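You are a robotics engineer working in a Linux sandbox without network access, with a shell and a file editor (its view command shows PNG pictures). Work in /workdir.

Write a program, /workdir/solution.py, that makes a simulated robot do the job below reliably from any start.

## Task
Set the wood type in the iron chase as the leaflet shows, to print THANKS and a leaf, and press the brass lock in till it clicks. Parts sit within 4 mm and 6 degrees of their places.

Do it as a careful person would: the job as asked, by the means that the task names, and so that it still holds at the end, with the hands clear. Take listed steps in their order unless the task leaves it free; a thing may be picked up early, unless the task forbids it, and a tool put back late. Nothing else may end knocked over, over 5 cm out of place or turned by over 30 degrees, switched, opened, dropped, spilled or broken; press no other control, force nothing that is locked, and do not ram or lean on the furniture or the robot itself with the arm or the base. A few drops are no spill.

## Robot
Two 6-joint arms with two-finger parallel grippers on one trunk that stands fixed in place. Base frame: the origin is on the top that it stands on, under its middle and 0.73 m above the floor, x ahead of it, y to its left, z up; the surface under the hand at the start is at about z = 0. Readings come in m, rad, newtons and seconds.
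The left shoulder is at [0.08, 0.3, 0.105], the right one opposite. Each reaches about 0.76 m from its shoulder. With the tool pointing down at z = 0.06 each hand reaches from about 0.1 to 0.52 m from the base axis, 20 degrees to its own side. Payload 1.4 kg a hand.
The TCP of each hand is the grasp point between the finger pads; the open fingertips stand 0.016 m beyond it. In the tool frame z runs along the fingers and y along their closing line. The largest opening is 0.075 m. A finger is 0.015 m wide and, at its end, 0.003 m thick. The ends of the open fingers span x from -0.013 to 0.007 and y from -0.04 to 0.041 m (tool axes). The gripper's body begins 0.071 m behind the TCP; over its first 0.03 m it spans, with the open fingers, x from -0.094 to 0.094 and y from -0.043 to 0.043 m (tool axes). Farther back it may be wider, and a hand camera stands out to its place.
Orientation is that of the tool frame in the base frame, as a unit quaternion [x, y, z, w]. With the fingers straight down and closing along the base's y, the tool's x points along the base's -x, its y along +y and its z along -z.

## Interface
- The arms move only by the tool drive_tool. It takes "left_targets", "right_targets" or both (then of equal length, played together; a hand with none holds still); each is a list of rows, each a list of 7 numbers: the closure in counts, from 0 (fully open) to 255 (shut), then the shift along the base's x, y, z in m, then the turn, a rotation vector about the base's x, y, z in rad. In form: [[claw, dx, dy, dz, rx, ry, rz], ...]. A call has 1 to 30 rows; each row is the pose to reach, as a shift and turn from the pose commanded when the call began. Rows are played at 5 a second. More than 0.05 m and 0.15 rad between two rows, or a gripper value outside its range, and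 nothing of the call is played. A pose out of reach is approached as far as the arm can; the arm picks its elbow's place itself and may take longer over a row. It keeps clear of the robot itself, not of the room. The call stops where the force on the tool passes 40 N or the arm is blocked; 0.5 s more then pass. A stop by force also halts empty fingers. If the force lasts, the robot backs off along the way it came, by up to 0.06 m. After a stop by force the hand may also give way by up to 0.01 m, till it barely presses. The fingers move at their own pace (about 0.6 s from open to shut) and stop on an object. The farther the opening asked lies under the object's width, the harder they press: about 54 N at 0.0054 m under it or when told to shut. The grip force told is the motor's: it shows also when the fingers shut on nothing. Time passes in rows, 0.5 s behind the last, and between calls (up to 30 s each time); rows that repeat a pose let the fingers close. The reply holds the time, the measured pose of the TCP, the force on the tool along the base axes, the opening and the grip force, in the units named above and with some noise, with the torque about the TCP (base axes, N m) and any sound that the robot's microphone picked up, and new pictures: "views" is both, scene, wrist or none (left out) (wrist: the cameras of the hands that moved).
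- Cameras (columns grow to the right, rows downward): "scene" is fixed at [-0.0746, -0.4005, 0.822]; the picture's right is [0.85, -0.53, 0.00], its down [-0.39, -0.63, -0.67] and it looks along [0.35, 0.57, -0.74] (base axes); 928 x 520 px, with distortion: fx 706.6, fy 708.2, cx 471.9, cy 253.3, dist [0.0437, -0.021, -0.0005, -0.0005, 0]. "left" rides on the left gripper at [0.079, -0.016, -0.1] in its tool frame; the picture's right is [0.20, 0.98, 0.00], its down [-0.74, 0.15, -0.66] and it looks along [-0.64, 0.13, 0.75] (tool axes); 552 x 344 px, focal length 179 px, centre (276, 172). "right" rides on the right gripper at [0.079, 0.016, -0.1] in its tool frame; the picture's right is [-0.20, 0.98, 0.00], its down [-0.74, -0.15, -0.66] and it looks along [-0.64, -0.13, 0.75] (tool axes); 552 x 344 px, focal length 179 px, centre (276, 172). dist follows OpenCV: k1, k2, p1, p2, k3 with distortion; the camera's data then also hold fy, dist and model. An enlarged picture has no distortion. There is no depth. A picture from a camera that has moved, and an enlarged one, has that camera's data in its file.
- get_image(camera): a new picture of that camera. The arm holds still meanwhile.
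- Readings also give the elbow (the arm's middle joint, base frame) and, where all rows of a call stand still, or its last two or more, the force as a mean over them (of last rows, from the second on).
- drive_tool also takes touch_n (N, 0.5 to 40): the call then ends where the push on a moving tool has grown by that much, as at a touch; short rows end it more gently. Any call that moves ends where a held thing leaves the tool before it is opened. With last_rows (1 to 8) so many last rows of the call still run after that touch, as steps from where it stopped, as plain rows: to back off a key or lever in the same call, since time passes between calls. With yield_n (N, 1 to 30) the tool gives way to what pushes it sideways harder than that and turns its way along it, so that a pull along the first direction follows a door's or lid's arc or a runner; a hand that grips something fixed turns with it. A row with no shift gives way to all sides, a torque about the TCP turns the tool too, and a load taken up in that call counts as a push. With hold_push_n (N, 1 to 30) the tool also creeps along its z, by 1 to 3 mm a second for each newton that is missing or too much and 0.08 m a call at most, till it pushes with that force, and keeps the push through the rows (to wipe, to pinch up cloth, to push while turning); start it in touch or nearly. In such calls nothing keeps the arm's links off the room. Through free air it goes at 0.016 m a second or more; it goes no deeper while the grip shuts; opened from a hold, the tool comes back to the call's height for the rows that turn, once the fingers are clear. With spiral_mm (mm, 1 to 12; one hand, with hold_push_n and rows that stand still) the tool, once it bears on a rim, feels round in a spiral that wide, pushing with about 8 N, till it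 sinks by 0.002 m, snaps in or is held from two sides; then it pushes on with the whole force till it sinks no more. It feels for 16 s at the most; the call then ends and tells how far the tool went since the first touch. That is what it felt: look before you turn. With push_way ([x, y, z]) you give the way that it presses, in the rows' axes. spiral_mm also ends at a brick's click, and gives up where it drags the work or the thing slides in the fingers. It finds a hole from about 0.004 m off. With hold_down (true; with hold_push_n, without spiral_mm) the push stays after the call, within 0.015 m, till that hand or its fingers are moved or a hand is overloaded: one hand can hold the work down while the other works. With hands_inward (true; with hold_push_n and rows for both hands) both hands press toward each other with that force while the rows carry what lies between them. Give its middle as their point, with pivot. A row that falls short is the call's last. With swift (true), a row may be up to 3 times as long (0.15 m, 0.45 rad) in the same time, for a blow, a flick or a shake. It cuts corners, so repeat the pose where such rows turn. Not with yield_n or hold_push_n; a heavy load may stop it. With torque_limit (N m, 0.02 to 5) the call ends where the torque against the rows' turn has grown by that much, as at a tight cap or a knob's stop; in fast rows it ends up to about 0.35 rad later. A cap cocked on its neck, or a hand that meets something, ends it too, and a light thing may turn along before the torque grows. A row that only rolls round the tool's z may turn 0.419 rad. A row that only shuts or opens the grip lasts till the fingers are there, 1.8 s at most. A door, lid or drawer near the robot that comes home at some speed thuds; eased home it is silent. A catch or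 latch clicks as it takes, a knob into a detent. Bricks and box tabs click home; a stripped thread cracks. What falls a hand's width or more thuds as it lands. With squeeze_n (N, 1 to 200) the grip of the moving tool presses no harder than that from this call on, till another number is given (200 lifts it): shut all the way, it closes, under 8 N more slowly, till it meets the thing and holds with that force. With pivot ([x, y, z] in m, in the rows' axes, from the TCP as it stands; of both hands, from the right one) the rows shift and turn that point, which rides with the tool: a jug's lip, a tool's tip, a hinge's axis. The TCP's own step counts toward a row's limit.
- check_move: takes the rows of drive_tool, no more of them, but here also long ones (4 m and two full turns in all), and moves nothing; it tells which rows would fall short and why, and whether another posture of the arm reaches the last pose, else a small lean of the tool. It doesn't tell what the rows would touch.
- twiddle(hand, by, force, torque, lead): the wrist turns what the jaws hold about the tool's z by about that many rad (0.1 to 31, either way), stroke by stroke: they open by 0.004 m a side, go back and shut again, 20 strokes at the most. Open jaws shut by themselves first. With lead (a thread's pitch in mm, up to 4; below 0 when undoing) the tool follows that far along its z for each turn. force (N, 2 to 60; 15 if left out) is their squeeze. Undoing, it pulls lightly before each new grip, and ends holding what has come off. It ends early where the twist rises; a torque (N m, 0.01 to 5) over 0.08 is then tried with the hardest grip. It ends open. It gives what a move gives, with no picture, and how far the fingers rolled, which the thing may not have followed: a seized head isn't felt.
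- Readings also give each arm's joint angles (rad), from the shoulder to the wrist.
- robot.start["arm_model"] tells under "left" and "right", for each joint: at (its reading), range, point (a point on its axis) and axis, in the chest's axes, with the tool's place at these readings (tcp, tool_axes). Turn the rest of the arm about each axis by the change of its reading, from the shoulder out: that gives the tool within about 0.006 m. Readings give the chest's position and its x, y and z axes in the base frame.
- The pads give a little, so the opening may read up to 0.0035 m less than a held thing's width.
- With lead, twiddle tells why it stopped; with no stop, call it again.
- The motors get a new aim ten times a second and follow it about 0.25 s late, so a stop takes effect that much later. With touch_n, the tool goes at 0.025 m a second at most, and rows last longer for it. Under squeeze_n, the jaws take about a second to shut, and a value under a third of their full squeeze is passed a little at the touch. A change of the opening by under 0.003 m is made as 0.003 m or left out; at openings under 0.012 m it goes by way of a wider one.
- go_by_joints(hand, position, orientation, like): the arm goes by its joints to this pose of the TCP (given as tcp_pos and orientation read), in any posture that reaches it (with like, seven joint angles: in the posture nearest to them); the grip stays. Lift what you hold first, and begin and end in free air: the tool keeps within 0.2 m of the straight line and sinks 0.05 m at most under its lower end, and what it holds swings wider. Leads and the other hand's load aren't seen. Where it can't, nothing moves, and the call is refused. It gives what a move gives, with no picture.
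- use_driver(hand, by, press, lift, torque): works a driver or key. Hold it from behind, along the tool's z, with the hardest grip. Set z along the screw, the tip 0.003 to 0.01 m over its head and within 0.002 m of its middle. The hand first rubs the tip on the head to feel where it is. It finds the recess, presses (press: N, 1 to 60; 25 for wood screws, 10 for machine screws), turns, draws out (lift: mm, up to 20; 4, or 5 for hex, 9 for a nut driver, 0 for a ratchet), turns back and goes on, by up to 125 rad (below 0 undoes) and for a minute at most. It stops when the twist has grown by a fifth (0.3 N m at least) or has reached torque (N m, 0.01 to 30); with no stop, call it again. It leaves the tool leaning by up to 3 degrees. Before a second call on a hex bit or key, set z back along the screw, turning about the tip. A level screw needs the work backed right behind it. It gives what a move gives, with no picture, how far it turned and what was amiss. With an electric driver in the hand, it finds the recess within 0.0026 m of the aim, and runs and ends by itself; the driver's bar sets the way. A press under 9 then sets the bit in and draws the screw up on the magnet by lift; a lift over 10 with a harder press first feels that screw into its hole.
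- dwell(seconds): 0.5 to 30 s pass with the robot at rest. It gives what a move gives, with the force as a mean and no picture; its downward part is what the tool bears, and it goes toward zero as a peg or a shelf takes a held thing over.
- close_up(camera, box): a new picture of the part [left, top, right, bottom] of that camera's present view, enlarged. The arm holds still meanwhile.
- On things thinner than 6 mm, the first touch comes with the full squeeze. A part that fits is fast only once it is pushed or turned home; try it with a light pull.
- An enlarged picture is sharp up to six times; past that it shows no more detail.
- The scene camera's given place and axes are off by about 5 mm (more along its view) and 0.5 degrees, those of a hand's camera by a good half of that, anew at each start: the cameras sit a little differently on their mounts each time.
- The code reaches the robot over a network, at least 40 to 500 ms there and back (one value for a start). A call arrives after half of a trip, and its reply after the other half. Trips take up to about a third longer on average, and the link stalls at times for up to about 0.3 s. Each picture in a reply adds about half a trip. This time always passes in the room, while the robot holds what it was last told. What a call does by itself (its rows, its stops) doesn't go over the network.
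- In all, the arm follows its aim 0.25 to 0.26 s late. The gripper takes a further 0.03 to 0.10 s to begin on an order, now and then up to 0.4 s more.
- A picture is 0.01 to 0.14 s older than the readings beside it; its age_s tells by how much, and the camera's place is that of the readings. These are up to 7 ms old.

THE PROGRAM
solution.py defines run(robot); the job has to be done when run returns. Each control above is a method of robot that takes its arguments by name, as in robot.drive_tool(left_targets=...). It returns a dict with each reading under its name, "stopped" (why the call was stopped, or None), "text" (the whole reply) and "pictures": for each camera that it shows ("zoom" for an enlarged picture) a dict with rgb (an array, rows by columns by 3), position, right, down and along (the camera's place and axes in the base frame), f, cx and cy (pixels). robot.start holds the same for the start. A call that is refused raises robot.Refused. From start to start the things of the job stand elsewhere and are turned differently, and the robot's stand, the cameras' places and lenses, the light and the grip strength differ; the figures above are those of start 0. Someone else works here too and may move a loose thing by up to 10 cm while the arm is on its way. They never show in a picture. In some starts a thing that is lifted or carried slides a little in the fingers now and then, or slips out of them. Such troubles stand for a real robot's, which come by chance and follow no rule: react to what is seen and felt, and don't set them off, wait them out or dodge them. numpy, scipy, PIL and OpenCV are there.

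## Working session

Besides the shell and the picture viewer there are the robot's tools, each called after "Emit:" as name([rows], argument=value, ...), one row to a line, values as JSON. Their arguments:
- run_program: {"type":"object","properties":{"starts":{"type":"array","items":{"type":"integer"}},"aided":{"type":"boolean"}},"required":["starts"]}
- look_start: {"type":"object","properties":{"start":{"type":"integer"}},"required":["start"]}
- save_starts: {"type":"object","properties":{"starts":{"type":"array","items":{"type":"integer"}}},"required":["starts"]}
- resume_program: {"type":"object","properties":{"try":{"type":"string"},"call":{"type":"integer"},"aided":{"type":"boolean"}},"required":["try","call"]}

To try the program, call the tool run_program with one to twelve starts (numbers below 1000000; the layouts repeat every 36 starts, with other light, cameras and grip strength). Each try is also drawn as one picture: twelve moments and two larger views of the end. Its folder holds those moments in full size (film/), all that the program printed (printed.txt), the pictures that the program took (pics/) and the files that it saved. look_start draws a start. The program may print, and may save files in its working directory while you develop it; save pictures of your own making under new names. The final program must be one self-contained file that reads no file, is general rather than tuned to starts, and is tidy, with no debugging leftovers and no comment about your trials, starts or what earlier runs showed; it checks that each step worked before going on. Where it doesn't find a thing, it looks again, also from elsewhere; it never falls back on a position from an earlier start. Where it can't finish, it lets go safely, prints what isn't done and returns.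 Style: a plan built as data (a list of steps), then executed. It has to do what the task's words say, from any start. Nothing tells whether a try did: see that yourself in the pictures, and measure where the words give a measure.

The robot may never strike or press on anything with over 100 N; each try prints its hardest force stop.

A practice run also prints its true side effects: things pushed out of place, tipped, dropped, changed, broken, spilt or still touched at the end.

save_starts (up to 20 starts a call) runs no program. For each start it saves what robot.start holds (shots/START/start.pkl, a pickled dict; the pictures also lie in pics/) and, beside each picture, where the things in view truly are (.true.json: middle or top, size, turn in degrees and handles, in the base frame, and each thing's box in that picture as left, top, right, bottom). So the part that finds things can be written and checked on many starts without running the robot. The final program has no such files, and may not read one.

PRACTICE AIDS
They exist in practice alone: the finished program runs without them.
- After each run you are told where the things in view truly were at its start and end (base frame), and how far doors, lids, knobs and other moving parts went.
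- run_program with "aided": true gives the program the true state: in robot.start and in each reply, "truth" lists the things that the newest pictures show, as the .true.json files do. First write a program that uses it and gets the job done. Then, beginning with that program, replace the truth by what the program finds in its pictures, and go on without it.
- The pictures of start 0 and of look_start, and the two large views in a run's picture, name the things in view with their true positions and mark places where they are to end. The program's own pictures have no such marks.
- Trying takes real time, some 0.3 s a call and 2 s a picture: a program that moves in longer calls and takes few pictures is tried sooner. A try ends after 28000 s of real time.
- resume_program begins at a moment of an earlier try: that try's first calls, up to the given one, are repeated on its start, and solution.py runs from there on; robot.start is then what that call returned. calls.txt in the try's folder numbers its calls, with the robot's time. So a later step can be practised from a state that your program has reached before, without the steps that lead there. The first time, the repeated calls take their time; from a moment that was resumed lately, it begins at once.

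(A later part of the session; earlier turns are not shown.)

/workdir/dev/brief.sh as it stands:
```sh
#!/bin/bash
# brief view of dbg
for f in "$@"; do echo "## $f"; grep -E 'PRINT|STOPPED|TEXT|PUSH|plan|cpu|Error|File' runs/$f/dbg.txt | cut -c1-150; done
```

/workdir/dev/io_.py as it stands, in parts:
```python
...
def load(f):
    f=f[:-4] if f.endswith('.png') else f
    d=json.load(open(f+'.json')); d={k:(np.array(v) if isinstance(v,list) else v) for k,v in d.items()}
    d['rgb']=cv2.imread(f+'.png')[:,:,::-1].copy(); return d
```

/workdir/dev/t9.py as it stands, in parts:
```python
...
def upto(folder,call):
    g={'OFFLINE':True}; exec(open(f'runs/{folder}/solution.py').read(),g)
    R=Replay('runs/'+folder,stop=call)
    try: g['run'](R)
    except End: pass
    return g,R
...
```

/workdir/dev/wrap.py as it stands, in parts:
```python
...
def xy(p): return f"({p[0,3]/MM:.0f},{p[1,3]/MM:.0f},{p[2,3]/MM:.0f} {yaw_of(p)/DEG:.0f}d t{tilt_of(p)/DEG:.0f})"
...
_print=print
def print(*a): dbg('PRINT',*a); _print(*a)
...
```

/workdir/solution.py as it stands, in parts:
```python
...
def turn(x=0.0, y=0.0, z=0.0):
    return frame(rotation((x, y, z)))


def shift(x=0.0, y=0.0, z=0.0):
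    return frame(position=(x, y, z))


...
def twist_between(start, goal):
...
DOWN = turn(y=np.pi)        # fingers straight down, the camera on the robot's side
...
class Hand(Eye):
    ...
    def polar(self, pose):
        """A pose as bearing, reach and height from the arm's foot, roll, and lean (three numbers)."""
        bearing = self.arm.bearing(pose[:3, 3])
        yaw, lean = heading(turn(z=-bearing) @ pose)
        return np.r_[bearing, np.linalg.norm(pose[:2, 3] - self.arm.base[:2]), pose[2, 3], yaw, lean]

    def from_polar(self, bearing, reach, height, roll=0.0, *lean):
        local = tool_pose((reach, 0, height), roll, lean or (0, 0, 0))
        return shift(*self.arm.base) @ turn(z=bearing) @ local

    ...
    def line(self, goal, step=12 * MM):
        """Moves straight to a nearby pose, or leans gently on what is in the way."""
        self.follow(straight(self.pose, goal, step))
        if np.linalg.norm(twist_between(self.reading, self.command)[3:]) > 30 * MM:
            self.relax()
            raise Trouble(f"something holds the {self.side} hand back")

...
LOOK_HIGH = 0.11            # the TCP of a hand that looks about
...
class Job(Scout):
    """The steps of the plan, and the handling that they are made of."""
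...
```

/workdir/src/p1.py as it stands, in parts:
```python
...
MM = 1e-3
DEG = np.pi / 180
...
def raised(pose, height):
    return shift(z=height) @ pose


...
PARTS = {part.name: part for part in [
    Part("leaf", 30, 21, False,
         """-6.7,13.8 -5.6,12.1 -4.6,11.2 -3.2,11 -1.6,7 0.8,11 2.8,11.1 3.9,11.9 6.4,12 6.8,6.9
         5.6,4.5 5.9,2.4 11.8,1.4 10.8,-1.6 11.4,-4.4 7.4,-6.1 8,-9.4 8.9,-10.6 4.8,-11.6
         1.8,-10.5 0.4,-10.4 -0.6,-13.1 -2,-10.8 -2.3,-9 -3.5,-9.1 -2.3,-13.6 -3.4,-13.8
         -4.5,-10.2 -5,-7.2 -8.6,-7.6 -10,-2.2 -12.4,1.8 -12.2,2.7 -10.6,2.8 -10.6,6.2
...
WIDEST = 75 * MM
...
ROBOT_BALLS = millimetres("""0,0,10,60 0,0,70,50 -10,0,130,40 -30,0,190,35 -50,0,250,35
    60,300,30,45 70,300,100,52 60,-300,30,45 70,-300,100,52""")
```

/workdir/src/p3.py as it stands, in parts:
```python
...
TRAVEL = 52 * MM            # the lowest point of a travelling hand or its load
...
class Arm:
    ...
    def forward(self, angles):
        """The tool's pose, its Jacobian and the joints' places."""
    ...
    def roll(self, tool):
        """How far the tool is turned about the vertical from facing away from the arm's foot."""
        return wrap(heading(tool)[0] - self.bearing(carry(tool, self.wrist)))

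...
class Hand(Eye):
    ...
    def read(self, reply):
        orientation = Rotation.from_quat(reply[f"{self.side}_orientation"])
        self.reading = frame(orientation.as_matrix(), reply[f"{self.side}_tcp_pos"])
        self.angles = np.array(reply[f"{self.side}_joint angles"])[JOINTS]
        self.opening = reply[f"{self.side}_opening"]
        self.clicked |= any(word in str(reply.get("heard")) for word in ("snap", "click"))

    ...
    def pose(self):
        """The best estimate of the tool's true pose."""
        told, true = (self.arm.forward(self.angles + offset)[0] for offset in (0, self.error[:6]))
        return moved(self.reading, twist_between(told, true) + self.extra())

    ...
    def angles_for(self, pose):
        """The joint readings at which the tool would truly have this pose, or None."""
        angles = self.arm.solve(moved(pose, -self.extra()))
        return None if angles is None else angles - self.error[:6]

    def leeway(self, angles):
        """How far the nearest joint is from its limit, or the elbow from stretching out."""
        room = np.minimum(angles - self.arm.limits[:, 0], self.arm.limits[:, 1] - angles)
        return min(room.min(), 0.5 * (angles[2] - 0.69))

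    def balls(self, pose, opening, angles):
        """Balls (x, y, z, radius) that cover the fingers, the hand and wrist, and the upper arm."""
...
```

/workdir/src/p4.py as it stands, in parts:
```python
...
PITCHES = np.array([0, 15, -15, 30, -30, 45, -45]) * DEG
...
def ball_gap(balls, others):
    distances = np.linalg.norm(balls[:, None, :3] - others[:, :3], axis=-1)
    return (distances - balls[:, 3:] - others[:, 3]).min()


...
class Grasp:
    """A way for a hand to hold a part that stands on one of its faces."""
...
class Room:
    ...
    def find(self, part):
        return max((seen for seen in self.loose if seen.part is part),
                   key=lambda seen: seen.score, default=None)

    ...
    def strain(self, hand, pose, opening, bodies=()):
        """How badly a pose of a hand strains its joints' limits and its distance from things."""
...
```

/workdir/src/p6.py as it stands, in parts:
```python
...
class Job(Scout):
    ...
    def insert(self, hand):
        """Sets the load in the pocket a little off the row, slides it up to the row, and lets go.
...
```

```bash
cd /workdir && awk '/===== T/{f=1} f' runs/015_start10/dbg.txt | cut -c1-220 | head -120; dev/brief.sh 015_start6 015_start12
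```

```text
[252] ===== T 
[253] plan T (170,618,0 141d t0) ('left', 'T', 2) lean0 g8 c0 e0.0 via None cpu 16
[257]   id left {T0.81 lock0.49} T:1.00/149 -> T 0.93 (170,622,-0 142d t0) TRUE t [169 622  12] 142d t0
[260]   id left {T0.85 lock0.51} T:1.00/150 -> T 0.93 (170,622,0 141d t0) TRUE t [169 622  12] 142d t0
[265]   watch T:1.00/150 (170,620,48 142d t1) held [-0.0 -1.0  0.2 -0.3  0.2 -0.7] lag [-0.1  1.4  2.5]
[270]   watch ch:1.00/311 ch:1.00/168 H:0.78/7 A:1.00/31 inch [-0.3  0.1  0.1 57.4 -1.6 55.2] held [-0.0 -1.0  0.2 -0.3  0.2 -0.8] lag [0.0 0.0 0.0]
[272]   watch ch:0.98/161 H:1.00/2 A:1.00/7 inch [-0.2  0.1 -0.0 65.6 -0.1 40.8] held [-0.0 -1.1  0.2 -0.3  0.2 -0.8] lag [0.1 0.7 0.3]
[274]   watch ch:0.98/158 H:1.00/5 A:1.00/6 inch [ 0.2  0.3 -0.0 65.5  0.5 36.5] held [-0.0 -1.1  0.2 -0.3  0.2 -0.8] lag [-0.6  0.1 -2.2]
[276]   watch ch:0.98/158 H:1.00/12 A:1.00/4 inch [ 0.2  0.4 -0.1 66.0  0.2 30.0] held [-0.0 -1.0  0.2 -0.3  0.2 -0.8] lag [-0.1  0.6 -2.1]
[278]   watch ch:1.00/135 H:1.00/19 A:1.00/3 inch [ 0.1  0.5 -0.1 65.7  0.6 18.2] held [-0.0 -1.0  0.2 -0.3  0.2 -0.9] lag [-1.0  0.3 -2.4]
[281]   watch ch:0.97/121 H:1.00/11 A:1.00/12 inch [-0.1 -1.0 -0.4 59.5 -0.0 15.4] held [-0.0 -1.0  0.2 -0.3  0.2 -0.9] lag [ 0.3  7.6 -1.8]
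[284]   watch ch:0.98/120 H:1.00/13 A:1.00/10 inch [ 0.2 -1.5 -0.3 61.9 -0.3 13.1] held [-0.0 -1.1  0.2 -0.3  0.2 -0.9] lag [-0.1  3.0 -6.3]
[289]   faults ['T'] ch:1.00/263 ch:0.98/182 H:0.90/27 T:1.00/43 H [ 0.6 -0.3 -0.9 -3.0 -0.5  0.6] T [ 1.0 -0.4  0.3 -2.6 -0.2  1.5]
[289] PRINT T: the T does not sit as it should; trying again
[290] plan T (290,443,12 -91d t0) ('left', 'T', 2) lean0 g8 c1.5 e2.1 via None cpu 18
[294]   sight ch:1.00/553 T:1.00/57 (291,443,12 -91d t1) TRUE t [290 447  24] -90d t0
[297]   sight T:0.96/43 (290,443,11 -91d t1) TRUE t [290 447  24] -90d t0
[303]   watch T:1.00/46 (290,443,49 -90d t1) held [-0.1 -0.5  0.1 -1.4  0.3 -0.9] lag [1.4 1.8 1.8]
[306]   watch ch:1.00/307 ch:1.00/163 H:1.00/32 A:1.00/34 inch [-0.0  0.1 -0.1 59.8  0.3 53.0] held [-0.1 -0.5  0.1 -1.4  0.3 -0.9] lag [0.0 0.0 0.0]
[308]   watch ch:1.00/160 H:0.00/0 A:1.00/13 inch [ 0.2 -0.1 -0.0 63.9 -0.2 41.9] held [-0.1 -0.5  0.1 -1.4  0.3 -0.9] lag [-0.3 -0.8 -0.8]
[310]   watch ch:1.00/153 H:1.00/5 A:1.00/7 inch [ 0.4  0.2  0.0 64.0 -0.1 36.2] held [-0.1 -0.5  0.1 -1.4  0.3 -0.9] lag [-0.3 -1.7 -3.1]
[312]   watch ch:0.96/148 H:1.00/11 A:1.00/5 inch [ 0.4  0.2  0.0 65.4  0.2 29.6] held [-0.1 -0.5  0.1 -1.4  0.3 -0.9] lag [-0.3 -1.1 -2.7]
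[314]   watch ch:0.96/138 H:1.00/32 A:1.00/3 inch [ 0.3  0.0 -0.0 66.2 -0.0 17.4] held [-0.1 -0.5  0.1 -1.5  0.3 -0.9] lag [-0.6 -0.7 -2.3]
[317]   watch ch:0.96/121 H:1.00/13 A:1.00/14 inch [ 0.2 -1.3 -0.3 59.4 -0.0 15.8] held [-0.1 -0.5  0.1 -1.5  0.3 -0.9] lag [ 0.2  6.7 -2.1]
[320]   watch ch:0.98/120 H:1.00/38 A:1.00/13 inch [ 0.5 -1.8 -0.3 60.3 -0.5 11.3] held [-0.1 -0.5  0.1 -1.5  0.3 -0.9] lag [ 0.5  1.0 -4.8]
[325]   faults [] ch:1.00/314 ch:0.87/163 H:0.97/28 T:1.00/41 H [-0.4  0.1  0.1 -3.0 -0.4  0.4] T [ 0.7 -0.2 -0.1 -0.6 -0.3  0.8]
[329]   faults [] ch:0.98/474 ch:1.00/617 leaf:0.97/115 S:0.93/70 K:1.00/68 N:1.00/102 leaf [ 0.2  0.1 -0.1  0.1 -0.3  1.5] S [ 0.3 -0.7 -0.4  0.1 -0.1  1.4] K [-0.1  0.1  0.2 -0.4  0.0  1.3] N [ 1.0 -0.1  0.2 -0.6  0.9 
[332]   faults [] ch:0.93/448 ch:1.00/721 A:0.93/83 H:0.99/66 T:1.00/73 A [-0.3  0.6  0.2 -0.1  0.4  1.4] H [ 1.4 -0.4  0.2 -0.1  1.5 -1.3] T [-0.4 -0.3  0.1 -0.7 -0.5  1.8]
[332] ===== lock 
[333] plan lock (120,246,0 21d t0) ('right', 'lock', 1) lean45 g8 c0 e2.9 via (200,256,3 -0d t9) cpu 22
[336] TEXT right hand out of reach, approached as far as the arm can: row 9 (row 9: the arm would meet the robot's body; short by 0.032 m and 0.07 rad)
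[337] TEXT right hand out of reach, approached as far as the arm can: row 1 (row 1: the arm would meet the robot's body; short by 0.01 m and 0.035 rad)
[338] PRINT lock: something holds the right hand back; trying again
[339] plan lock (120,246,0 21d t0) ('right', 'lock', 1) lean45 g8 c0 e2.9 via (200,256,3 -0d t9) cpu 23
[340] TEXT right hand out of reach, approached as far as the arm can: row 7 (row 7: the arm would meet the robot's body; short by 0.026 m and 0.07 rad)
[341] TEXT right hand out of reach, approached as far as the arm can: row 1 (row 1: the arm would meet the robot's body; short by 0.01 m and 0.017 rad)
[342] PRINT lock: something holds the right hand back; trying again
[343] plan lock (120,246,0 21d t0) ('right', 'lock', 1) lean45 g8 c0 e2.9 via (200,256,3 -0d t9) cpu 24
[344] TEXT right hand out of reach, approached as far as the arm can: row 10 (row 10: the arm would meet the robot's body; short by 0.025 m and 0.052 rad)
[345] TEXT right hand out of reach, approached as far as the arm can: row 1 (row 1: the arm would meet the robot's body; short by 0.009 m and 0.017 rad)
[346] PRINT lock: something holds the right hand back; trying again
[347] plan lock (120,246,0 21d t0) ('right', 'lock', 1) lean45 g8 c0 e2.9 via (200,256,3 -0d t9) cpu 26
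[348] TEXT right hand out of reach, approached as far as the arm can: row 14 (row 14: the arm would meet the robot's body; short by 0.023 m and 0.052 rad)
[349] TEXT right hand out of reach, approached as far as the arm can: row 1 (row 1: the arm would meet the robot's body; short by 0.009 m and 0.017 rad)
[350] PRINT lock: something holds the right hand back; trying again
[351] TEXT right hand out of reach, approached as far as the arm can: row 8 (row 8: the arm can't take that pose from this posture; short by 0.006 m and 0.017 rad)
[351] plan lock (120,246,0 21d t0) ('right', 'lock', 1) lean45 g8 c0 e2.9 via (200,256,3 -0d t9) cpu 27
[352] TEXT right hand out of reach, approached as far as the arm can: row 14 (row 14: the arm would meet the robot's body; short by 0.024 m and 0.052 rad)
[353] TEXT right hand out of reach, approached as far as the arm can: row 1 (row 1: the arm would meet the robot's body; short by 0.011 m and 0.035 rad)
[354] PRINT lock: something holds the right hand back; trying again
[355] TEXT right hand out of reach, approached as far as the arm can: row 4 (row 4: the arm can't take that pose from this posture; short by 0.008 m and 0.017 rad)
[355] plan lock (120,246,0 21d t0) ('right', 'lock', 1) lean45 g8 c0 e2.9 via (200,256,3 -0d t9) cpu 28
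[356] TEXT right hand out of reach, approached as far as the arm can: row 14 (row 14: the arm would meet the robot's body; short by 0.026 m and 0.07 rad)
[357] TEXT right hand out of reach, approached as far as the arm can: row 1 (row 1: the arm would meet the robot's body; short by 0.008 m and 0.035 rad)
[358] PRINT lock: something holds the right hand back; trying again
[361] TEXT right hand out of reach, approached as far as the arm can: row 3 (row 3: the arm can't take that pose from this posture; short by 0.008 m and 0.035 rad)
[361] PRINT lock: something holds the right hand back; trying again
[362] TEXT right hand out of reach, approached as far as the arm can: row 1 (row 1: the arm can't take that pose from this posture; short by 0.006 m and 0.052 rad)
[362] plan lock (120,246,0 21d t0) ('right', 'lock', 1) lean45 g8 c0 e2.9 via (200,256,3 -0d t9) cpu 30
[364] TEXT right hand out of reach, approached as far as the arm can: row 5 (row 5: the arm would meet the robot's body; short by 0.006 m and 0.017 rad)
[365] PRINT lock: something holds the right hand back; trying again
[368] PRINT lock: something holds the right hand back; trying again
[371] TEXT right hand out of reach, approached as far as the arm can: row 3 (row 3: the arm is stretched; short by 0.008 m and 0.017 rad)
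[371] PRINT lock: something holds the right hand back; trying again
[372] TEXT right hand out of reach, approached as far as the arm can: row 1 (row 1: the arm is stretched; short by 0.009 m and 0.017 rad)
[372] PRINT lock: the right arm can't reach (0.604, 0.143, 0.060); trying again
[373] PRINT lock: the right arm can't reach (0.604, 0.143, 0.060); trying again
[374] PRINT lock: the right arm can't reach (0.605, 0.141, 0.060); trying again
[375] PRINT lock: the right arm can't reach (0.606, 0.140, 0.060); trying again
[376] PRINT lock: the right arm can't reach (0.607, 0.139, 0.060); trying again
[377] PRINT lock: the right arm can't reach (0.607, 0.139, 0.060); trying again
[377] PRINT Stopped: the lock could not be taken. Not done: set lock, press lock, inspect.
[378] PRINT While clearing the hands: the right arm can't reach (0.607, 0.139, 0.060)
[379] PRINT While clearing the hands: the right arm can't reach (0.607, 0.139, 0.060)
[380] PRINT While clearing the hands: the right arm can't reach (0.607, 0.139, 0.060)
[380] cpu 30 pics 147
## 015_start6
[20] plan leaf (181,8,0 96d t0) ('left', 'leaf', 2) lean0 g8 c0 e0.0 via None cpu 6
[55] plan S (301,-73,0 161d t0) ('left', 'S', 2) lean0 g8 c0 e0.9 via None cpu 7
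[88] plan K (355,315,0 18d t0) ('left', 'K', 0) lean0 g8 c0 e0.0 via None cpu 9
[122] plan N (338,-20,0 99d t0) ('left', 'N', 2) lean0 g8 c0 e0.0 via None cpu 11
[159] plan A (154,113,0 30d t0) ('left', 'A', 0) lean0 g8 c0 e0.0 via None cpu 13
[195] plan H (420,52,0 12d t0) ('left', 'H', 0) lean15 g8 c0 e0.3 via None cpu 14
[232] plan T (262,233,0 -56d t0) ('left', 'T', 0) lean0 g8 c0 e0.0 via None cpu 16
[282] plan lock (444,-71,0 49d t0) ('right', 'lock', 0) lean15 g8 c0 e0.3 via None cpu 19
[333] PUSH 20 [0.3413, 0.0744, 0.0491] [-1.1, -1.3, 18.1] [0.0, 0.5, -0.3]
[333] TEXT heard: snap
[344] PRINT The type is set and the lock has clicked home.
[347] cpu 22 pics 149
## 015_start12
[45] plan leaf (269,101,0 105d t0) ('left', 'leaf', 2) lean0 g8 c0 e0.0 via None cpu 27
[84] plan S (208,145,0 46d t0) ('left', 'S', 0) lean0 g8 c0 e0.0 via None cpu 28
[122] plan K (274,420,0 -43d t0) ('left', 'K', 0) lean0 g8 c0 e0.0 via None cpu 30
[156] plan N (244,208,0 142d t0) ('left', 'N', 2) lean0 g8 c0 e0.0 via None cpu 32
[191] plan A (355,-7,0 33d t0) ('left', 'A', 0) lean0 g8 c0 e0.0 via None cpu 33
[230] plan H (152,438,0 -2d t0) ('left', 'H', 0) lean0 g8 c0 e0.0 via None cpu 35
[267] plan T (366,374,0 -69d t0) ('left', 'T', 0) lean0 g8 c0 e0.0 via None cpu 37
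[309] plan lock (131,11,0 177d t0) ('left', 'lock', 0) lean15 g8 c0 e0.3 via None cpu 39
[357] PUSH 20 [0.3417, 0.131, 0.0496] [-1.4, -2.6, 17.9] [0.1, -0.4, -0.5]
[357] TEXT heard: snap
[368] PRINT The type is set and the lock has clicked home.
[371] cpu 42 pics 160
```

View /workdir/runs/015_start10/film.png

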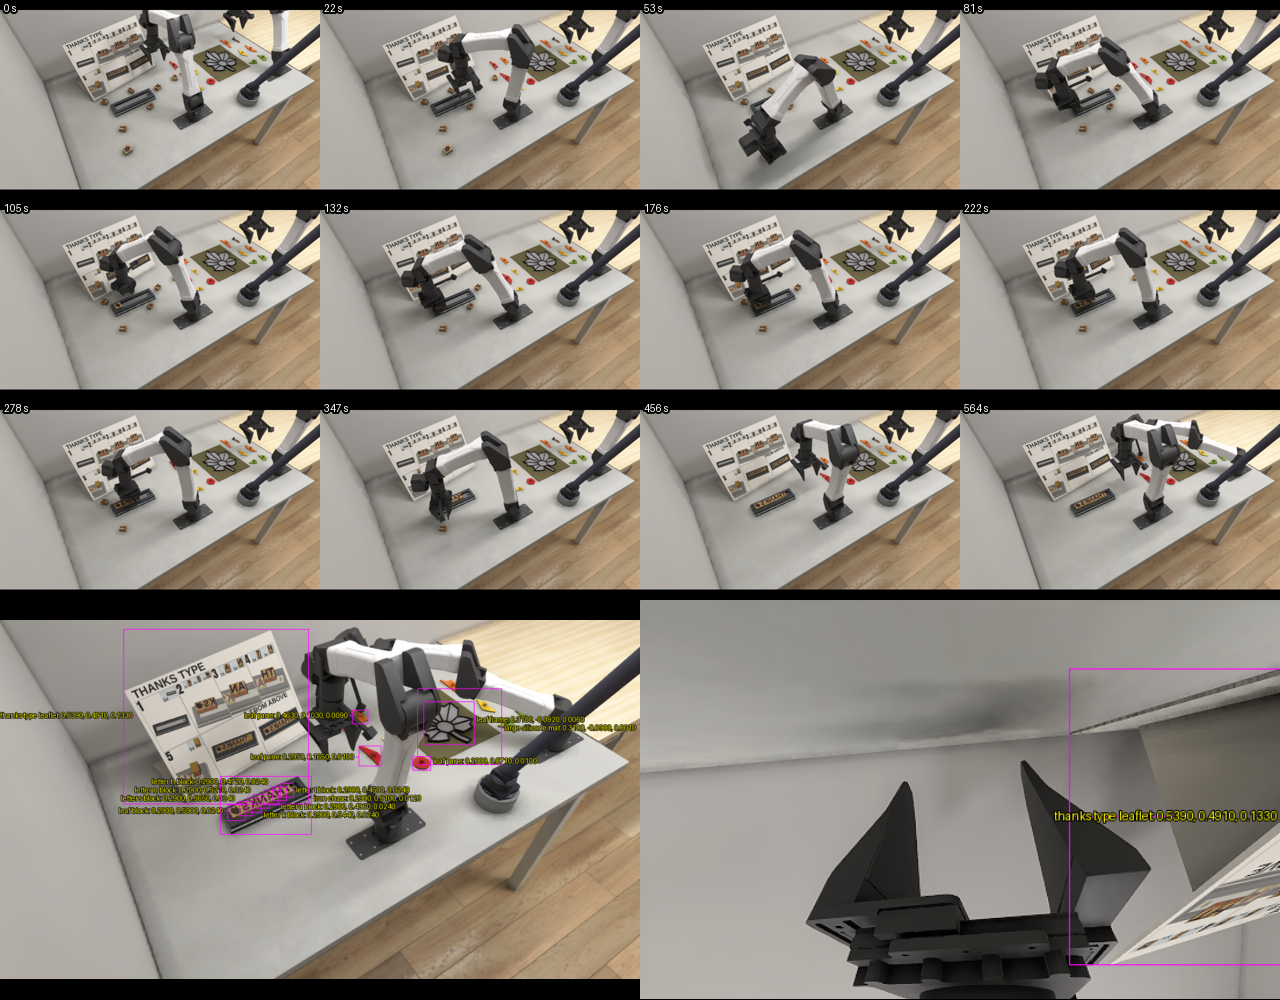

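```bash
cd /workdir && grep -n "lock" runs/015_start10/dbg.txt | head -20 | cut -c1-200; python3 - <<'E'
import pickle
L=pickle.load(open('runs/015_start10/log.pkl','rb'))
for i in (336,337,338):
    n,kw,r=L[i]
    print(i,n,{k:(len(v) if isinstance(v,list) else v) for k,v in kw.items()})
    print({k:v for k,v in r.items() if k not in('text','truth','pictures')})
print(L[336][2]['text'][:900])
import numpy as np
m=L[0][2]['arm_model']['left']
for k,v in m.items(): print(k,np.round(v,3).tolist() if not isinstance(v,str) else v)
E
ls runs/015_start10/pics | head -30
```

```text
18:[26]   id left {lock0.93 T0.68} lock:1.00/152 -> lock 0.96 (118,248,-2 21d t1) TRUE lock [128 251  11] -158d t0
109:[257]   id left {T0.81 lock0.49} T:1.00/149 -> T 0.93 (170,622,-0 142d t0) TRUE t [169 622  12] 142d t0
110:[260]   id left {T0.85 lock0.51} T:1.00/150 -> T 0.93 (170,622,0 141d t0) TRUE t [169 622  12] 142d t0
135:[332] ===== lock 
136:[333] plan lock (120,246,0 21d t0) ('right', 'lock', 1) lean45 g8 c0 e2.9 via (200,256,3 -0d t9) cpu 22
139:[338] PRINT lock: something holds the right hand back; trying again
140:[339] plan lock (120,246,0 21d t0) ('right', 'lock', 1) lean45 g8 c0 e2.9 via (200,256,3 -0d t9) cpu 23
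143:[342] PRINT lock: something holds the right hand back; trying again
144:[343] plan lock (120,246,0 21d t0) ('right', 'lock', 1) lean45 g8 c0 e2.9 via (200,256,3 -0d t9) cpu 24
147:[346] PRINT lock: something holds the right hand back; trying again
148:[347] plan lock (120,246,0 21d t0) ('right', 'lock', 1) lean45 g8 c0 e2.9 via (200,256,3 -0d t9) cpu 26
151:[350] PRINT lock: something holds the right hand back; trying again
153:[351] plan lock (120,246,0 21d t0) ('right', 'lock', 1) lean45 g8 c0 e2.9 via (200,256,3 -0d t9) cpu 27
156:[354] PRINT lock: something holds the right hand back; trying again
158:[355] plan lock (120,246,0 21d t0) ('right', 'lock', 1) lean45 g8 c0 e2.9 via (200,256,3 -0d t9) cpu 28
161:[358] PRINT lock: something holds the right hand back; trying again
163:[361] PRINT lock: something holds the right hand back; trying again
165:[362] plan lock (120,246,0 21d t0) ('right', 'lock', 1) lean45 g8 c0 e2.9 via (200,256,3 -0d t9) cpu 30
167:[365] PRINT lock: something holds the right hand back; trying again
168:[368] PRINT lock: something holds the right hand back; trying again
336 drive_tool {'right_targets': 12}
{'stopped': None, 'clock': 463.9, 'left_tcp_pos': [0.2643, 0.3015, 0.1085], 'left_orientation': [-0.019, 1.0, -0.001, 0.0], 'left_force': [0.5, 0.1, 0.3], 'left_wrist_torque': [-0.05, -0.03, -0.04], 'left_opening': 0.0749, 'left_grip_force': 0.0, 'left_joint angles': [-0.014, -0.087, 0.0, 1.974, 1.255, 1.569, 0.024], 'left_elbow': [0.0569, 0.3001, 0.3681], 'right_tcp_pos': [0.1487, 0.2206, 0.0644], 'right_orientation': [0.743, -0.557, -0.301, -0.217], 'right_force': [-0.6, -2.1, 0.0], 'right_wrist_torque': [-0.03, -0.01, -0.04], 'right_opening': 0.0749, 'right_grip_force': 0.0, 'right_joint angles': [1.318, 0.574, 0.0, 1.45, 0.438, 1.199, -0.405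], 'right_elbow': [0.101, -0.1421, 0.3269], 'right hand out of reach, approached as far as the arm can': "row 9 (row 9: the arm would meet the robot's body; short by 0.032 m and 0.07 rad)", "right joints allow a turn about the tool's z of": [2.443, -1.571], 'chest position': [0.0001, -0.0001, 0.1051], 'chest axes': [[1.0, 0.0, 0.0], [0.0, 1.0, 0.0], [0.0, 0.0, 1.0]]}
337 drive_tool {'right_targets': 5}
{'stopped': None, 'clock': 464.9, 'left_tcp_pos': [0.2643, 0.3015, 0.1085], 'left_orientation': [-0.019, 1.0, -0.001, 0.0], 'left_force': [0.6, -0.5, 0.6], 'left_wrist_torque': [-0.04, 0.01, -0.04], 'left_opening': 0.0749, 'left_grip_force': 0.0, 'left_joint angles': [-0.014, -0.087, 0.0, 1.974, 1.255, 1.569, 0.024], 'left_elbow': [0.0569, 0.3001, 0.3681], 'right_tcp_pos': [0.1488, 0.2206, 0.0644], 'right_orientation': [0.743, -0.557, -0.301, -0.217], 'right_force': [-1.1, -0.6, -0.2], 'right_wrist_torque': [-0.01, 0.03, -0.03], 'right_opening': 0.0749, 'right_grip_force': 0.0, 'right_joint angles': [1.318, 0.574, 0.0, 1.45, 0.438, 1.199, -0.405], 'right_elbow': [0.101, -0.1421, 0.3269], 'right hand out of reach, approached as far as the arm can': "row 1 (row 1: the arm would meet the robot's body; short by 0.01 m and 0.035 rad)", "right joints allow a turn about the tool's z of": [2.443, -1.571], 'chest position': [0.0001, -0.0001, 0.1051], 'chest axes': [[1.0, 0.0, 0.0], [0.0, 1.0, 0.0], [0.0, 0.0, 1.0]]}
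338 drive_tool {'right_targets': 6}
{'stopped': None, 'clock': 467.0, 'left_tcp_pos': [0.2643, 0.3015, 0.1084], 'left_orientation': [-0.018, 1.0, 0.0, 0.0], 'left_force': [1.0, 0.5, 0.3], 'left_wrist_torque': [-0.03, 0.0, 0.01], 'left_opening': 0.0749, 'left_grip_force': 0.0, 'left_joint angles': [-0.014, -0.087, 0.0, 1.974, 1.255, 1.571, 0.024], 'left_elbow': [0.0569, 0.3001, 0.3681], 'right_tcp_pos': [0.1999, 0.1874, 0.0642], 'right_orientation': [0.707, -0.617, -0.272, -0.213], 'right_force': [0.4, 1.3, -0.4], 'right_wrist_torque': [0.03, -0.04, -0.05], 'right_opening': 0.0749, 'right_grip_force': 0.1, 'right_joint angles': [1.211, 0.531, 0.0, 1.496, 0.489, 1.225, -0.382], 'right_elbow': [0.1139, -0.1562, 0.333], "right joints allow a turn about the tool's z of": [2.443, -1.571], 'chest position': [0.0001, -0.0001, 0.1051], 'chest axes': [[1.0, 0.0, 0.0], [0.0, 1.0, 0.0], [0.0, 0.0, 1.0]]}
clock: 463.9
left_tcp_pos: [0.2643, 0.3015, 0.1085]
left_orientation: [-0.019, 1.0, -0.001, 0.0]
left_force: [0.5, 0.1, 0.3]
left_wrist_torque: [-0.05, -0.03, -0.04]
left_opening: 0.0749
left_grip_force: 0.0
left_joint angles: [-0.014, -0.087, 0.0, 1.974, 1.255, 1.569, 0.024]
left_elbow: [0.0569, 0.3001, 0.3681]
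right_tcp_pos: [0.1487, 0.2206, 0.0644]
right_orientation: [0.743, -0.557, -0.301, -0.217]
right_force: [-0.6, -2.1, 0.0]
right_wrist_torque: [-0.03, -0.01, -0.04]
right_opening: 0.0749
right_grip_force: 0.0
right_joint angles: [1.318, 0.574, 0.0, 1.45, 0.438, 1.199, -0.405]
right_elbow: [0.101, -0.1421, 0.3269]
right hand out of reach, approached as far as the arm can: row 9 (row 9: the arm would meet the robot's body; short by 0.032 m and 0.07 rad)
right joints allow a turn about the tool's z of: [2.443, -1.571]
chest position: [0.0001, -0.0001, 0.1051]
chest axes: [[1.0, 0.0, 
at [0.006, 0.449, 0.0, 1.323, 1.392, 1.567, 0.006]
range [[-2.583, 3.019], [-1.536, 2.059], [0.0, 0.0], [0.035, 3.054], [-1.536, 1.536], [0.035, 3.107], [-2.059, 2.059]]
point [[0.06, 0.3, -0.041], [0.08, 0.3, 0.0], [0.08, 0.3, 0.0], [0.194, 0.299, 0.238], [0.446, 0.298, 0.248], [0.484, 0.297, 0.173], [0.444, 0.297, 0.138]]
axis [[0.0, 0.0, -1.0], [0.006, 1.0, 0.0], [0.0, 0.0, 0.0], [0.006, 1.0, 0.0], [0.006, 1.0, 0.0], [1.0, -0.006, -0.022], [0.022, 0.004, 1.0]]
000_left.json
000_left.png
000_right.json
000_right.png
000_scene.json
000_scene.png
002_zoom.json
002_zoom.png
004_zoom.json
004_zoom.png
006_zoom.json
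006_zoom.png
009_zoom.json
009_zoom.png
010_zoom.json
010_zoom.png
011_zoom.json
011_zoom.png
012_zoom.json
012_zoom.png
013_zoom.json
013_zoom.png
014_zoom.json
014_zoom.png
015_zoom.json
015_zoom.png
016_zoom.json
016_zoom.png
018_zoom.json
018_zoom.pngTraceback (most recent call last):
  File "<stdin>", line 10, in <module>
    return _wrapfunc(a, 'round', decimals=decimals, out=out)
    return _wrapit(obj, method, *args, **kwds)
    result = getattr(arr, method)(*args, **kwds)
numpy._core._exceptions._UFuncOutputCastingError: Cannot cast ufunc 'multiply' output from dtype('float64') to dtype('bool') with casting rule 'same_kind'
```

```bash
cd /workdir && cat dev/t9.py; cat > dev/t13.py <<'E'
import sys; sys.path.insert(0,'dev')
from t9 import upto
import numpy as np
g=upto('015_start10',332)
globals().update(g) if isinstance(g,dict) else None
j=JOB[0]; room=j.room
seen=room.find(PARTS['lock']); pose=seen.pose; print(xy(pose))
for hand in room.hands:
  print(hand.side,hand.error[6:8]/MM)
  for q in range(4):
    for p in PITCHES:
        gr=Grasp(hand,PARTS['lock'],PARTS['lock'].feet[0],q,p); tool=pose@gr.tool
        a=hand.angles_for(tool)
        if a is None or abs(hand.arm.roll(tool))>2.3: continue
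        f,w,u=hand.balls(tool,gr.opening,a); b=np.vstack([f,w])
        if hand.leeway(a)<-0.1: continue
        _print(q,int(p/DEG),(a/DEG).round(), 'lee %.2f'%hand.leeway(a),'robot %.0f'%(ball_gap(b,ROBOT_BALLS+np.r_[hand.error[6:8],0,0])/MM),'upper %.0f'%(ball_gap(b,u)/MM),'%.1f %.1f'%(room.strain(hand,tool,gr.opening),room.strain(hand,raised(tool,TRAVEL-10*MM),gr.opening)))
E
python3 dev/t13.py 2>&1 | tail -50
```

```text
import sys; sys.path.insert(0,'dev')
from replay import *
def upto(folder,call):
    g={'OFFLINE':True}; exec(open(f'runs/{folder}/solution.py').read(),g)
    R=Replay('runs/'+folder,stop=call)
    try: g['run'](R)
    except End: pass
    return g,R
if __name__=='__main__':
  for folder,call in (('013_start3',63),('013_start4',236),('013_start6',216)):
    g,R=upto(folder,call); j=g['JOB'][0]; h=j.busy; room=j.room; T=g['LR'][0].truth
    print(folder,[l[:150] for l in g['DBG'][-3:-1]], [R.log[i][0] for i in range(call-3,call+1)])
    off=room.chase[:2,3]-np.array(T['iron chase']['centre'][:2]); t=[x for x in R.log[0][2]['truth'] if 'leaflet' in x['name']][0]
    print(' leaflet est',g['xy'](room.leaflet),'true centre+off',np.round((np.array(t['centre'][:2])+off)*1000),t['yaw'],t['size'],'centre in est frame',np.round(1000*g['carry'](g['inverse'](room.leaflet),np.r_[np.array(t['centre'][:2])+off,0])))
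    f,w,u=h.balls(h.pose,h.opening,h.angles); B=np.vstack([f,w])
    gaps=[g['leaflet_gap'](b[None],room.leaflet) for b in B]; o=np.argsort(gaps)[:4]
    print(' hand',g['xy'](h.pose),'open',h.opening,[(int(i),round(gaps[i]*1000),np.round(1000*g['carry'](g['inverse'](room.leaflet),B[i,:3])).tolist(),np.round(1000*g['carry'](g['inverse'](h.pose),B[i,:3])).tolist()) for i in o])
T: the T does not sit as it should; trying again
Traceback (most recent call last):
  File "/workdir/dev/t13.py", line 6, in <module>
    j=JOB[0]; room=j.room
      ^^^
NameError: name 'JOB' is not defined
```

```bash
cd /workdir && sed -i 's/^g=upto(.*/g,R=upto("015_start10",332)/; s/^globals().update.*/globals().update(g)/' dev/t13.py && python3 dev/t13.py 2>&1 | tail -50
```

```text
T: the T does not sit as it should; trying again
(120,246,0 21d t0)
left [-1.1 -1.4]
0 0 [ 19.0 -37.0 152.0  64.0  90.0  42.0] lee 0.40 robot -23 upper -8 9.7 8.6
0 14 [  8.0 -19.0 148.0  64.0  83.0  30.0] lee 0.42 robot -10 upper 4 4.1 5.1
0 -14 [ 42.0 -50.0 154.0  68.0 103.0  64.0] lee 0.34 robot -31 upper -17 14.5 12.2
0 29 [  2.0  -1.0 143.0  66.0  79.0  22.0] lee 0.38 robot 6 upper 20 0.9 2.7
0 -29 [ 77.0 -47.0 155.0  77.0 119.0 102.0] lee 0.20 robot -32 upper -25 15.5 16.0
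0 45 [ -2.0  17.0 137.0  70.0  76.0  16.0] lee 0.32 robot 9 upper 33 1.7 1.7
1 14 [-45.0 -58.0 161.0  83.0  77.0  68.0] lee 0.10 robot -42 upper -30 24.0 31.7
1 29 [-77.0 -35.0 163.0  76.0  74.0  33.0] lee 0.21 robot -54 upper -31 38.6 50.8
1 45 [-87.0  -7.0 163.0  66.0  74.0  19.0] lee 0.21 robot -45 upper -10 28.1 31.3
2 0 [ 72.0 -49.0 155.0  74.0  89.0 -85.0] lee 0.25 robot -37 upper -25 19.5 15.0
2 14 [103.0 -40.0 157.0  71.0 102.0 -53.0] lee 0.30 robot -32 upper -21 15.0 15.0
2 -14 [  38.0  -42.0  152.0   77.0   77.0 -120.0] lee -0.04 robot -39 upper -27 24.8 14.9
2 29 [119.0 -20.0 156.0  67.0 108.0 -34.0] lee 0.33 robot -30 upper -15 13.6 14.7
2 45 [127.0   2.0 153.0  64.0 111.0 -22.0] lee 0.38 robot -20 upper 0 9.0 14.4
3 0 [ 50.0 -33.0 150.0  62.0  90.0 -17.0] lee 0.43 robot -30 upper -18 14.1 5.1
3 14 [ 55.0 -13.0 144.0  64.0  93.0 -12.0] lee 0.43 robot -14 upper -26 11.0 3.5
3 -14 [ 39.0 -53.0 155.0  64.0  82.0 -28.0] lee 0.35 robot -29 upper -7 13.1 5.0
3 29 [ 57.0   4.0 137.0  68.0  95.0  -9.0] lee 0.36 robot 12 upper -12 4.7 2.8
3 -29 [  7.0 -66.0 158.0  73.0  64.0 -56.0] lee 0.26 robot -33 upper -16 15.9 13.8
3 45 [ 59.0  21.0 131.0  73.0  96.0  -6.0] lee 0.27 robot 21 upper 9 1.7 1.7
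right [0.0 0.0]
0 -45 [ 93.0  56.0  49.0  58.0 132.0  66.0] lee 0.08 robot -40 upper 182 22.3 17.2
1 -29 [ 81.0  49.0  58.0  46.0  76.0 -26.0] lee 0.16 robot -15 upper 182 5.8 1.2
1 -45 [ 78.0  38.0  85.0  17.0  68.0 -24.0] lee 0.40 robot 11 upper 182 0.4 0.2
2 14 [  93.0   65.0   31.0   79.0  104.0 -109.0] lee -0.07 robot -30 upper 182 20.1 10000.0
2 29 [  97.0   58.0   51.0   63.0  119.0 -106.0] lee 0.10 robot -29 upper 182 13.3 15.8
2 45 [ 100.0   57.0   62.0   51.0  134.0 -105.0] lee 0.19 robot -19 upper 182 8.4 13.8
```

```bash
cd /workdir && python3 - <<'E'
import json,glob,numpy as np
for s in range(20):
    T={}
    for f in glob.glob(f'shots/{s}/**/*.true.json',recursive=True):
        d=json.load(open(f)); d=d if isinstance(d,list) else d.get('things',d)
        for t in d: T[t['name']]=t
    P={k.replace('letter ','').replace(' block','').replace('brass ',''):np.array(t.get('centre') or t.get('middle')) for k,t in T.items() if 'block' in k or 'lock' in k}
    c=[t for k,t in T.items() if 'chase' in k]
    d=sorted((round(np.hypot(p[0]-.06,p[1]-.3),3),k) for k,p in P.items())
    d0=sorted((round(np.hypot(p[0],p[1]),3),k) for k,p in P.items())
    print(s,len(P),c[0].get('centre') if c else None,[(float(a),b) for a,b in d[:2]],float(d0[0][0]), 'far',float(d[-1][0]))
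E
```

```text
0 8 [0.34, 0.11, 0.012] [(0.205, 'lock'), (0.223, 'k')] 0.245 far 0.51
1 8 [0.29, 0.11, 0.012] [(0.16, 'h'), (0.214, 'a')] 0.108 far 0.482
2 8 [0.34, 0.21, 0.012] [(0.168, 'k'), (0.207, 'h')] 0.218 far 0.537
3 7 [0.34, 0.26, 0.012] [(0.206, 'n'), (0.233, 'leaf')] 0.315 far 0.447
4 8 [0.29, 0.11, 0.012] [(0.232, 'lock'), (0.248, 'k')] 0.125 far 0.495
5 8 [0.34, 0.11, 0.012] [(0.163, 'h'), (0.184, 'leaf')] 0.171 far 0.462
6 8 [0.34, 0.16, 0.012] [(0.2, 'a'), (0.202, 't')] 0.175 far 0.522
7 8 [0.34, 0.11, 0.012] [(0.18, 't'), (0.208, 'h')] 0.223 far 0.603
8 8 [0.29, 0.21, 0.012] [(0.143, 'a'), (0.149, 'n')] 0.241 far 0.454
9 8 [0.34, 0.16, 0.012] [(0.106, 'h'), (0.114, 'leaf')] 0.222 far 0.412
10 7 None [(0.219, 'k'), (0.256, 'n')] 0.398 far 0.454
11 8 [0.29, 0.11, 0.012] [(0.119, 'h'), (0.155, 'k')] 0.206 far 0.507
12 8 [0.34, 0.21, 0.012] [(0.156, 'h'), (0.191, 'n')] 0.124 far 0.416
13 8 [0.34, 0.26, 0.012] [(0.115, 's'), (0.148, 'k')] 0.291 far 0.423
14 8 [0.34, 0.16, 0.012] [(0.187, 'leaf'), (0.189, 'k')] 0.169 far 0.452
15 8 [0.34, 0.16, 0.012] [(0.158, 't'), (0.182, 'k')] 0.152 far 0.409
16 8 [0.34, 0.11, 0.012] [(0.155, 'h'), (0.168, 'leaf')] 0.144 far 0.528
17 8 [0.34, 0.11, 0.012] [(0.119, 'lock'), (0.251, 'k')] 0.197 far 0.514
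18 8 [0.34, 0.16, 0.012] [(0.18, 'leaf'), (0.23, 't')] 0.178 far 0.477
19 8 [0.34, 0.11, 0.012] [(0.186, 't'), (0.252, 'a')] 0.156 far 0.531
```

```bash
cd /workdir && cp -r src bak/src_015 && cat > dev/e20.py <<'E'


def run(robot):
    import pickle
    j=Job(robot); room=j.room; out=[]
    for hand in j.hands: hand.line(hand.from_polar(0, 0.2, LOOK_HIGH), step=30 * MM)
    rng=np.random.default_rng(0); shown=0
    for n in range(900):
        hand=j.hands[n%3==2]
        for _ in range(500):
            if n%3==0: p=np.array([0.06,0.3,0.03])+turn(z=rng.uniform(-2,2))[:3,:3]@(rng.uniform(0.07,0.17),0,rng.uniform(0,0.04))
            elif n%3==1: p=np.array([0,0,0.03])+turn(z=rng.uniform(-.8,2))[:3,:3]@(rng.uniform(0.09,0.2),0,rng.uniform(0,0.04))
            else: p=np.array([rng.uniform(0.05,0.4),rng.uniform(0.1,0.3),rng.uniform(0.03,0.07)])
            tool=shift(*p)@turn(z=rng.uniform(-np.pi,np.pi))@DOWN@turn(y=rng.choice(PITCHES))
            a=hand.angles_for(tool) if abs(hand.arm.roll(tool))<2.3 else None
            if a is not None and hand.leeway(a)>0.05: break
        start=hand.pose; ends=[hand.polar(start),hand.polar(raised(tool,0.04))]
        poses=[hand.from_polar(*(ends[0]+(ends[1]-ends[0])*f)) for f in (.25,.5,.75,1)]+[tool]
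        rows=[[0,*map(float,t[3:]),*map(float,t[:3])] for t in (twist_between(start,p) for p in poses)]
        try: r=robot.check_move(**{hand.side+'_targets':rows})
        except robot.Refused as e: print('refused',e); continue
        out.append((hand.side,poses,{k:v for k,v in r.items() if k not in('pictures',)},[h.angles for h in j.hands]))
        if shown<2 and 'short' in r['text']: shown+=1; print(r)
        elif n==0: print(r)
    pickle.dump((out,{k:v for k,v in robot.start.items() if k!='pictures'}),open('probe.pkl','wb'))
E
cat src/p*.py dev/e20.py > solution.py
```

```text
(no output)
```

Emit:
run_program(starts=[10], aided=true)

```text
start 10: the program ran to its end; ended at 311 s after 902 calls; force stops 0; side effects: none; picture: runs/016_start10/film.png
truly, at the start (base frame, m): leaf block middle [0.061, 0.65, 0.012], turned 7.0 degrees; letter s block middle [0.367, 0.486, 0.012], turned 115.0 degrees; letter k block middle [0.218, 0.451, 0.012], turned -155.0 degrees; letter n block middle [0.311, 0.35, 0.012], turned 19.0 degrees; letter a block middle [0.326, 0.229, 0.012], turned -111.0 degrees; letter h block middle [0.366, 0.635, 0.012], turned -44.0 degrees; letter t block middle [0.169, 0.622, 0.012], turned 142.0 degrees; leaf pane middle [0.43, -0.264, 0.01], turned -93.0 degrees; leaf pane middle [0.295, -0.276, 0.01], turned 38.0 degrees; leaf pane middle [0.429, 0.172, 0.01], turned 134.0 degrees; leaf pane middle [0.295, 0.165, 0.01], turned 91.0 degrees; thanks type leaflet middle [0.539, 0.491, 0.133], turned -79.0 degrees; leaf pane middle [0.194, -0.258, 0.01], turned -94.0 degrees; leaf pane middle [0.43, 0.093, 0.01], turned 35.0 degrees; leaf pane middle [0.315, 0.093, 0.01], turned -165.0 degrees;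 leaf frame middle [0.31, -0.092, 0.006], turned -90.0 degrees
truly, at the end (base frame, m): leaf block middle [0.061, 0.65, 0.012], turned 7.0 degrees; letter s block middle [0.367, 0.486, 0.012], turned 115.0 degrees; letter k block middle [0.218, 0.451, 0.012], turned -155.0 degrees; letter n block middle [0.311, 0.35, 0.012], turned 19.0 degrees; letter a block middle [0.326, 0.229, 0.012], turned -111.0 degrees; letter h block middle [0.366, 0.635, 0.012], turned -44.0 degrees; letter t block middle [0.169, 0.622, 0.012], turned 142.0 degrees; leaf pane middle [0.295, -0.276, 0.01], turned 38.0 degrees; leaf pane middle [0.194, -0.258, 0.01], turned -94.0 degrees; leaf pane middle [0.295, 0.165, 0.01], turned 91.0 degrees; leaf pane middle [0.43, -0.264, 0.01], turned -93.0 degrees; iron chase middle [0.29, 0.51, 0.012], turned -90.0 degrees; leaf frame middle [0.31, -0.092, 0.006], turned -90.0 degrees; leaf pane middle [0.315, 0.093, 0.01], turned -165.0 degrees; leaf pane middle [0.429, 0.172, 0.01], turned 134.0 degrees; large silicone mat middle [0.31, -0.09, 0.001], turned -90.0 degrees
, 5 (row 4: the arm would meet the robot's body; short by 0.025 m and 0.122 rad; no clear posture reaches the last pose from here; it does with the tool turned by [0.349, -0.279, -0.262] rad about the base axes)", 'truth': [{'name': 'leaf block', 'centre': [0.061, 0.65, 0.012], 'size': [0.03, 0.032, 0.023], 'yaw': 7.0, 'tilt': 0, 'foot_top_z': [0.0, 0.023]}, {'name': 'letter s block', 'centre': [0.367, 0.486, 0.012], 'size': [0.02, 0.032, 0.023], 'yaw': 115.0, 'tilt': 0, 'foot_top_z': [0.0, 0.023]}, {'name': 'letter k block', 'centre': [0.218, 0.451, 0.012], 'size': [0.022, 0.032, 0.023], 'yaw': -155.0, 'tilt': 0, 'foot_top_z': [0.0, 0.023]}, {'name': 'letter n block', 'centre':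 [0.311, 0.35, 0.012], 'size': [0.024, 0.032, 0.023], 'yaw': 19.0, 'tilt': 0, 'foot_top_z': [0.0, 0.023]}, {'name': 'letter a block', 'centre': [0.326, 0.229, 0.012], 'size': [0.026, 0.032, 0.023], 'yaw': -111.0, 'tilt': 0, 'foot_top_z': [0.0, 0.023]}, {'name': 'letter h block', 'centre': [0.366, 0.635, 0.012], 'size': [0.023, 0.032, 0.023], 'yaw': -44.0, 'tilt': 0, 'foot_top_z': [0.0, 0.023]}, {'name': 'letter t block', 'centre': [0.169, 0.622, 0.012], 'size': [0.021, 0.032, 0.023], 'yaw': 142.0, 'tilt': 0, 'foot_top_z': [0.0, 0.023]}, {'name': 'leaf pane', 'centre': [0.295, -0.276, 0.01], 'size': [0.065, 0.055, 0.019], 'yaw': 38.0, 'tilt': 0, 'foot_top_z': [0.0, 0.019]}, {'name': 'leaf pane', 'centre': [0.194, -0.258, 0.01], 'size': [0.058, 0.037, 0.019], 'yaw': -94.0, 'tilt': 0, 'foot_top_z': [0.0, 0.019]}, {'name': 'leaf pane', 'centre': [0.295, 0.165, 0.01], 'size': [0.032, 0.11, 0.019], 'yaw': 91.0, 'tilt': 0, 'foot_top_z': [0.0, 0.019]}, {'name': 'leaf pane', 'centre': [0.187, 0.159, 0.01], 'size': [0.045, 0.029, 0.019], 'yaw': 89.0, 'tilt': 0, 'foot_top_z': [0.0, 0.019]}, {'name': 'leaf pane', 'centre': [0.43, -0.264, 0.01], 'size': [0.034, 0.105, 0.019], 'yaw': -93.0, 'tilt': 0, 'foot_top_z': [0.0, 0.019]}, {'name': 'iron chase', 'centre': [0.29, 0.51, 0.012], 'size': [0.226, 0.072, 0.024], 'yaw': -90.0, 'tilt': 0, 'foot_top_z': [0.0, 0.024]}, {'name': 'leaf frame', 'centre': [0.31, -0.092, 0.006], 'size': [0.193, 0.239, 0.007], 'yaw': -90.0, 'tilt': 0, 'foot_top_z': [0.003, 0.01]}, {'name': 'leaf pane', 'centre': [0.315, 0.093, 0.01], 'size': [0.058, 0.027, 0.019], 'yaw': -165.0, 'tilt': 0, 'foot_top_z': [0.0, 0.019]}, {'name': 'leaf pane', 'centre': [0.429, 0.172, 0.01], 'size': [0.067, 0.064, 0.019], 'yaw': 134.0, 'tilt': 0, 'foot_top_z': [0.0, 0.019]}], 'pictures':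 {}}
```

```bash
cd /workdir && cat > dev/t14.py <<'E'
import pickle,re,numpy as np,types,collections
exec(''.join(open(f'src/p{i}.py').read() for i in range(1,7)))
out,start=pickle.load(open('runs/016_start10/probe.pkl','rb'))
print({k:v for k,v in out[0][2].items() if k not in('truth','text')})
ks=collections.Counter(tuple(k for k in r[2] if k not in('truth','text')) for r in out); print(ks)
start['pictures']=pickle.load(open('shots/10/start.pkl','rb'))['pictures']
j=Job(types.SimpleNamespace(start=start)); room=j.room
for grp in range(3):
    rows=[]
    for n,(side,poses,r,ang) in enumerate(out):
        if n%3!=grp: continue
        hand=j.hands[side=='right']; t=r['text']
        m=[v for k,v in r.items() if k not in('truth','text') and isinstance(v,str) and 'row' in v]
        bad=bool(m) and ('body' in m[0])
        other=bool(m) and not bad
        g=[]
        for p in poses:
            a=hand.angles_for(p)
            if a is None: continue
            f,w,u=hand.balls(p,WIDEST,a); b=np.vstack([f,w])
            oh=j.hands[side!='right']; oa=ang[side!='right']; ob=np.vstack(oh.balls(oh.arm.forward(oa)[0],WIDEST,oa))
            g.append((ball_gap(b,ROBOT_BALLS),ball_gap(b,u),ball_gap(b,ob)))
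        rows.append((*np.min(g,0),bad,other))
    rows=np.array(rows); gap=rows[:,:3].min(1)/MM
    print('group',grp,'other',rows[:,4].sum())
    for lo in range(-30,90,10):
        s=(gap>=lo)&(gap<lo+10)
        if s.any(): print(lo,s.sum(),'bad',int(rows[s,3].sum()),'which',np.bincount(rows[s&(rows[:,3]>0),:3].argmin(1),minlength=3))
E
python3 dev/t14.py
```

```text
{'stopped': None, 'left hand would fall short': "row 3, 4, 5 (row 3: the arm would meet the robot's body; short by 0.012 m and 0.279 rad; no clear posture reaches the last pose from here)"}
Counter({('stopped', 'every row is in reach'): 408, ('stopped', 'left hand would fall short'): 376, ('stopped', 'right hand would fall short'): 116})
group 0 other 13.0
-30 26 bad 26 which [21  5  0]
-20 39 bad 39 which [36  3  0]
-10 35 bad 32 which [22 10  0]
0 43 bad 30 which [26  4  0]
10 30 bad 13 which [10  3  0]
20 28 bad 5 which [4 1 0]
30 18 bad 6 which [6 0 0]
40 9 bad 1 which [1 0 0]
50 7 bad 1 which [1 0 0]
60 1 bad 0 which [0 0 0]
group 1 other 23.0
-30 24 bad 20 which [20  0  0]
-20 25 bad 15 which [15  0  0]
-10 30 bad 14 which [13  1  0]
0 22 bad 9 which [8 1 0]
10 40 bad 14 which [12  2  0]
20 36 bad 7 which [5 2 0]
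30 20 bad 1 which [1 0 0]
40 13 bad 1 which [1 0 0]
50 19 bad 0 which [0 0 0]
60 9 bad 0 which [0 0 0]
70 8 bad 0 which [0 0 0]
80 6 bad 0 which [0 0 0]
group 2 other 81.0
-30 15 bad 3 which [3 0 0]
-20 18 bad 1 which [1 0 0]
-10 14 bad 2 which [2 0 0]
0 31 bad 4 which [4 0 0]
10 38 bad 9 which [8 0 1]
20 34 bad 7 which [6 0 1]
30 32 bad 6 which [6 0 0]
40 26 bad 1 which [0 0 1]
50 38 bad 1 which [0 0 1]
60 20 bad 0 which [0 0 0]
70 16 bad 0 which [0 0 0]
80 9 bad 0 which [0 0 0]
```

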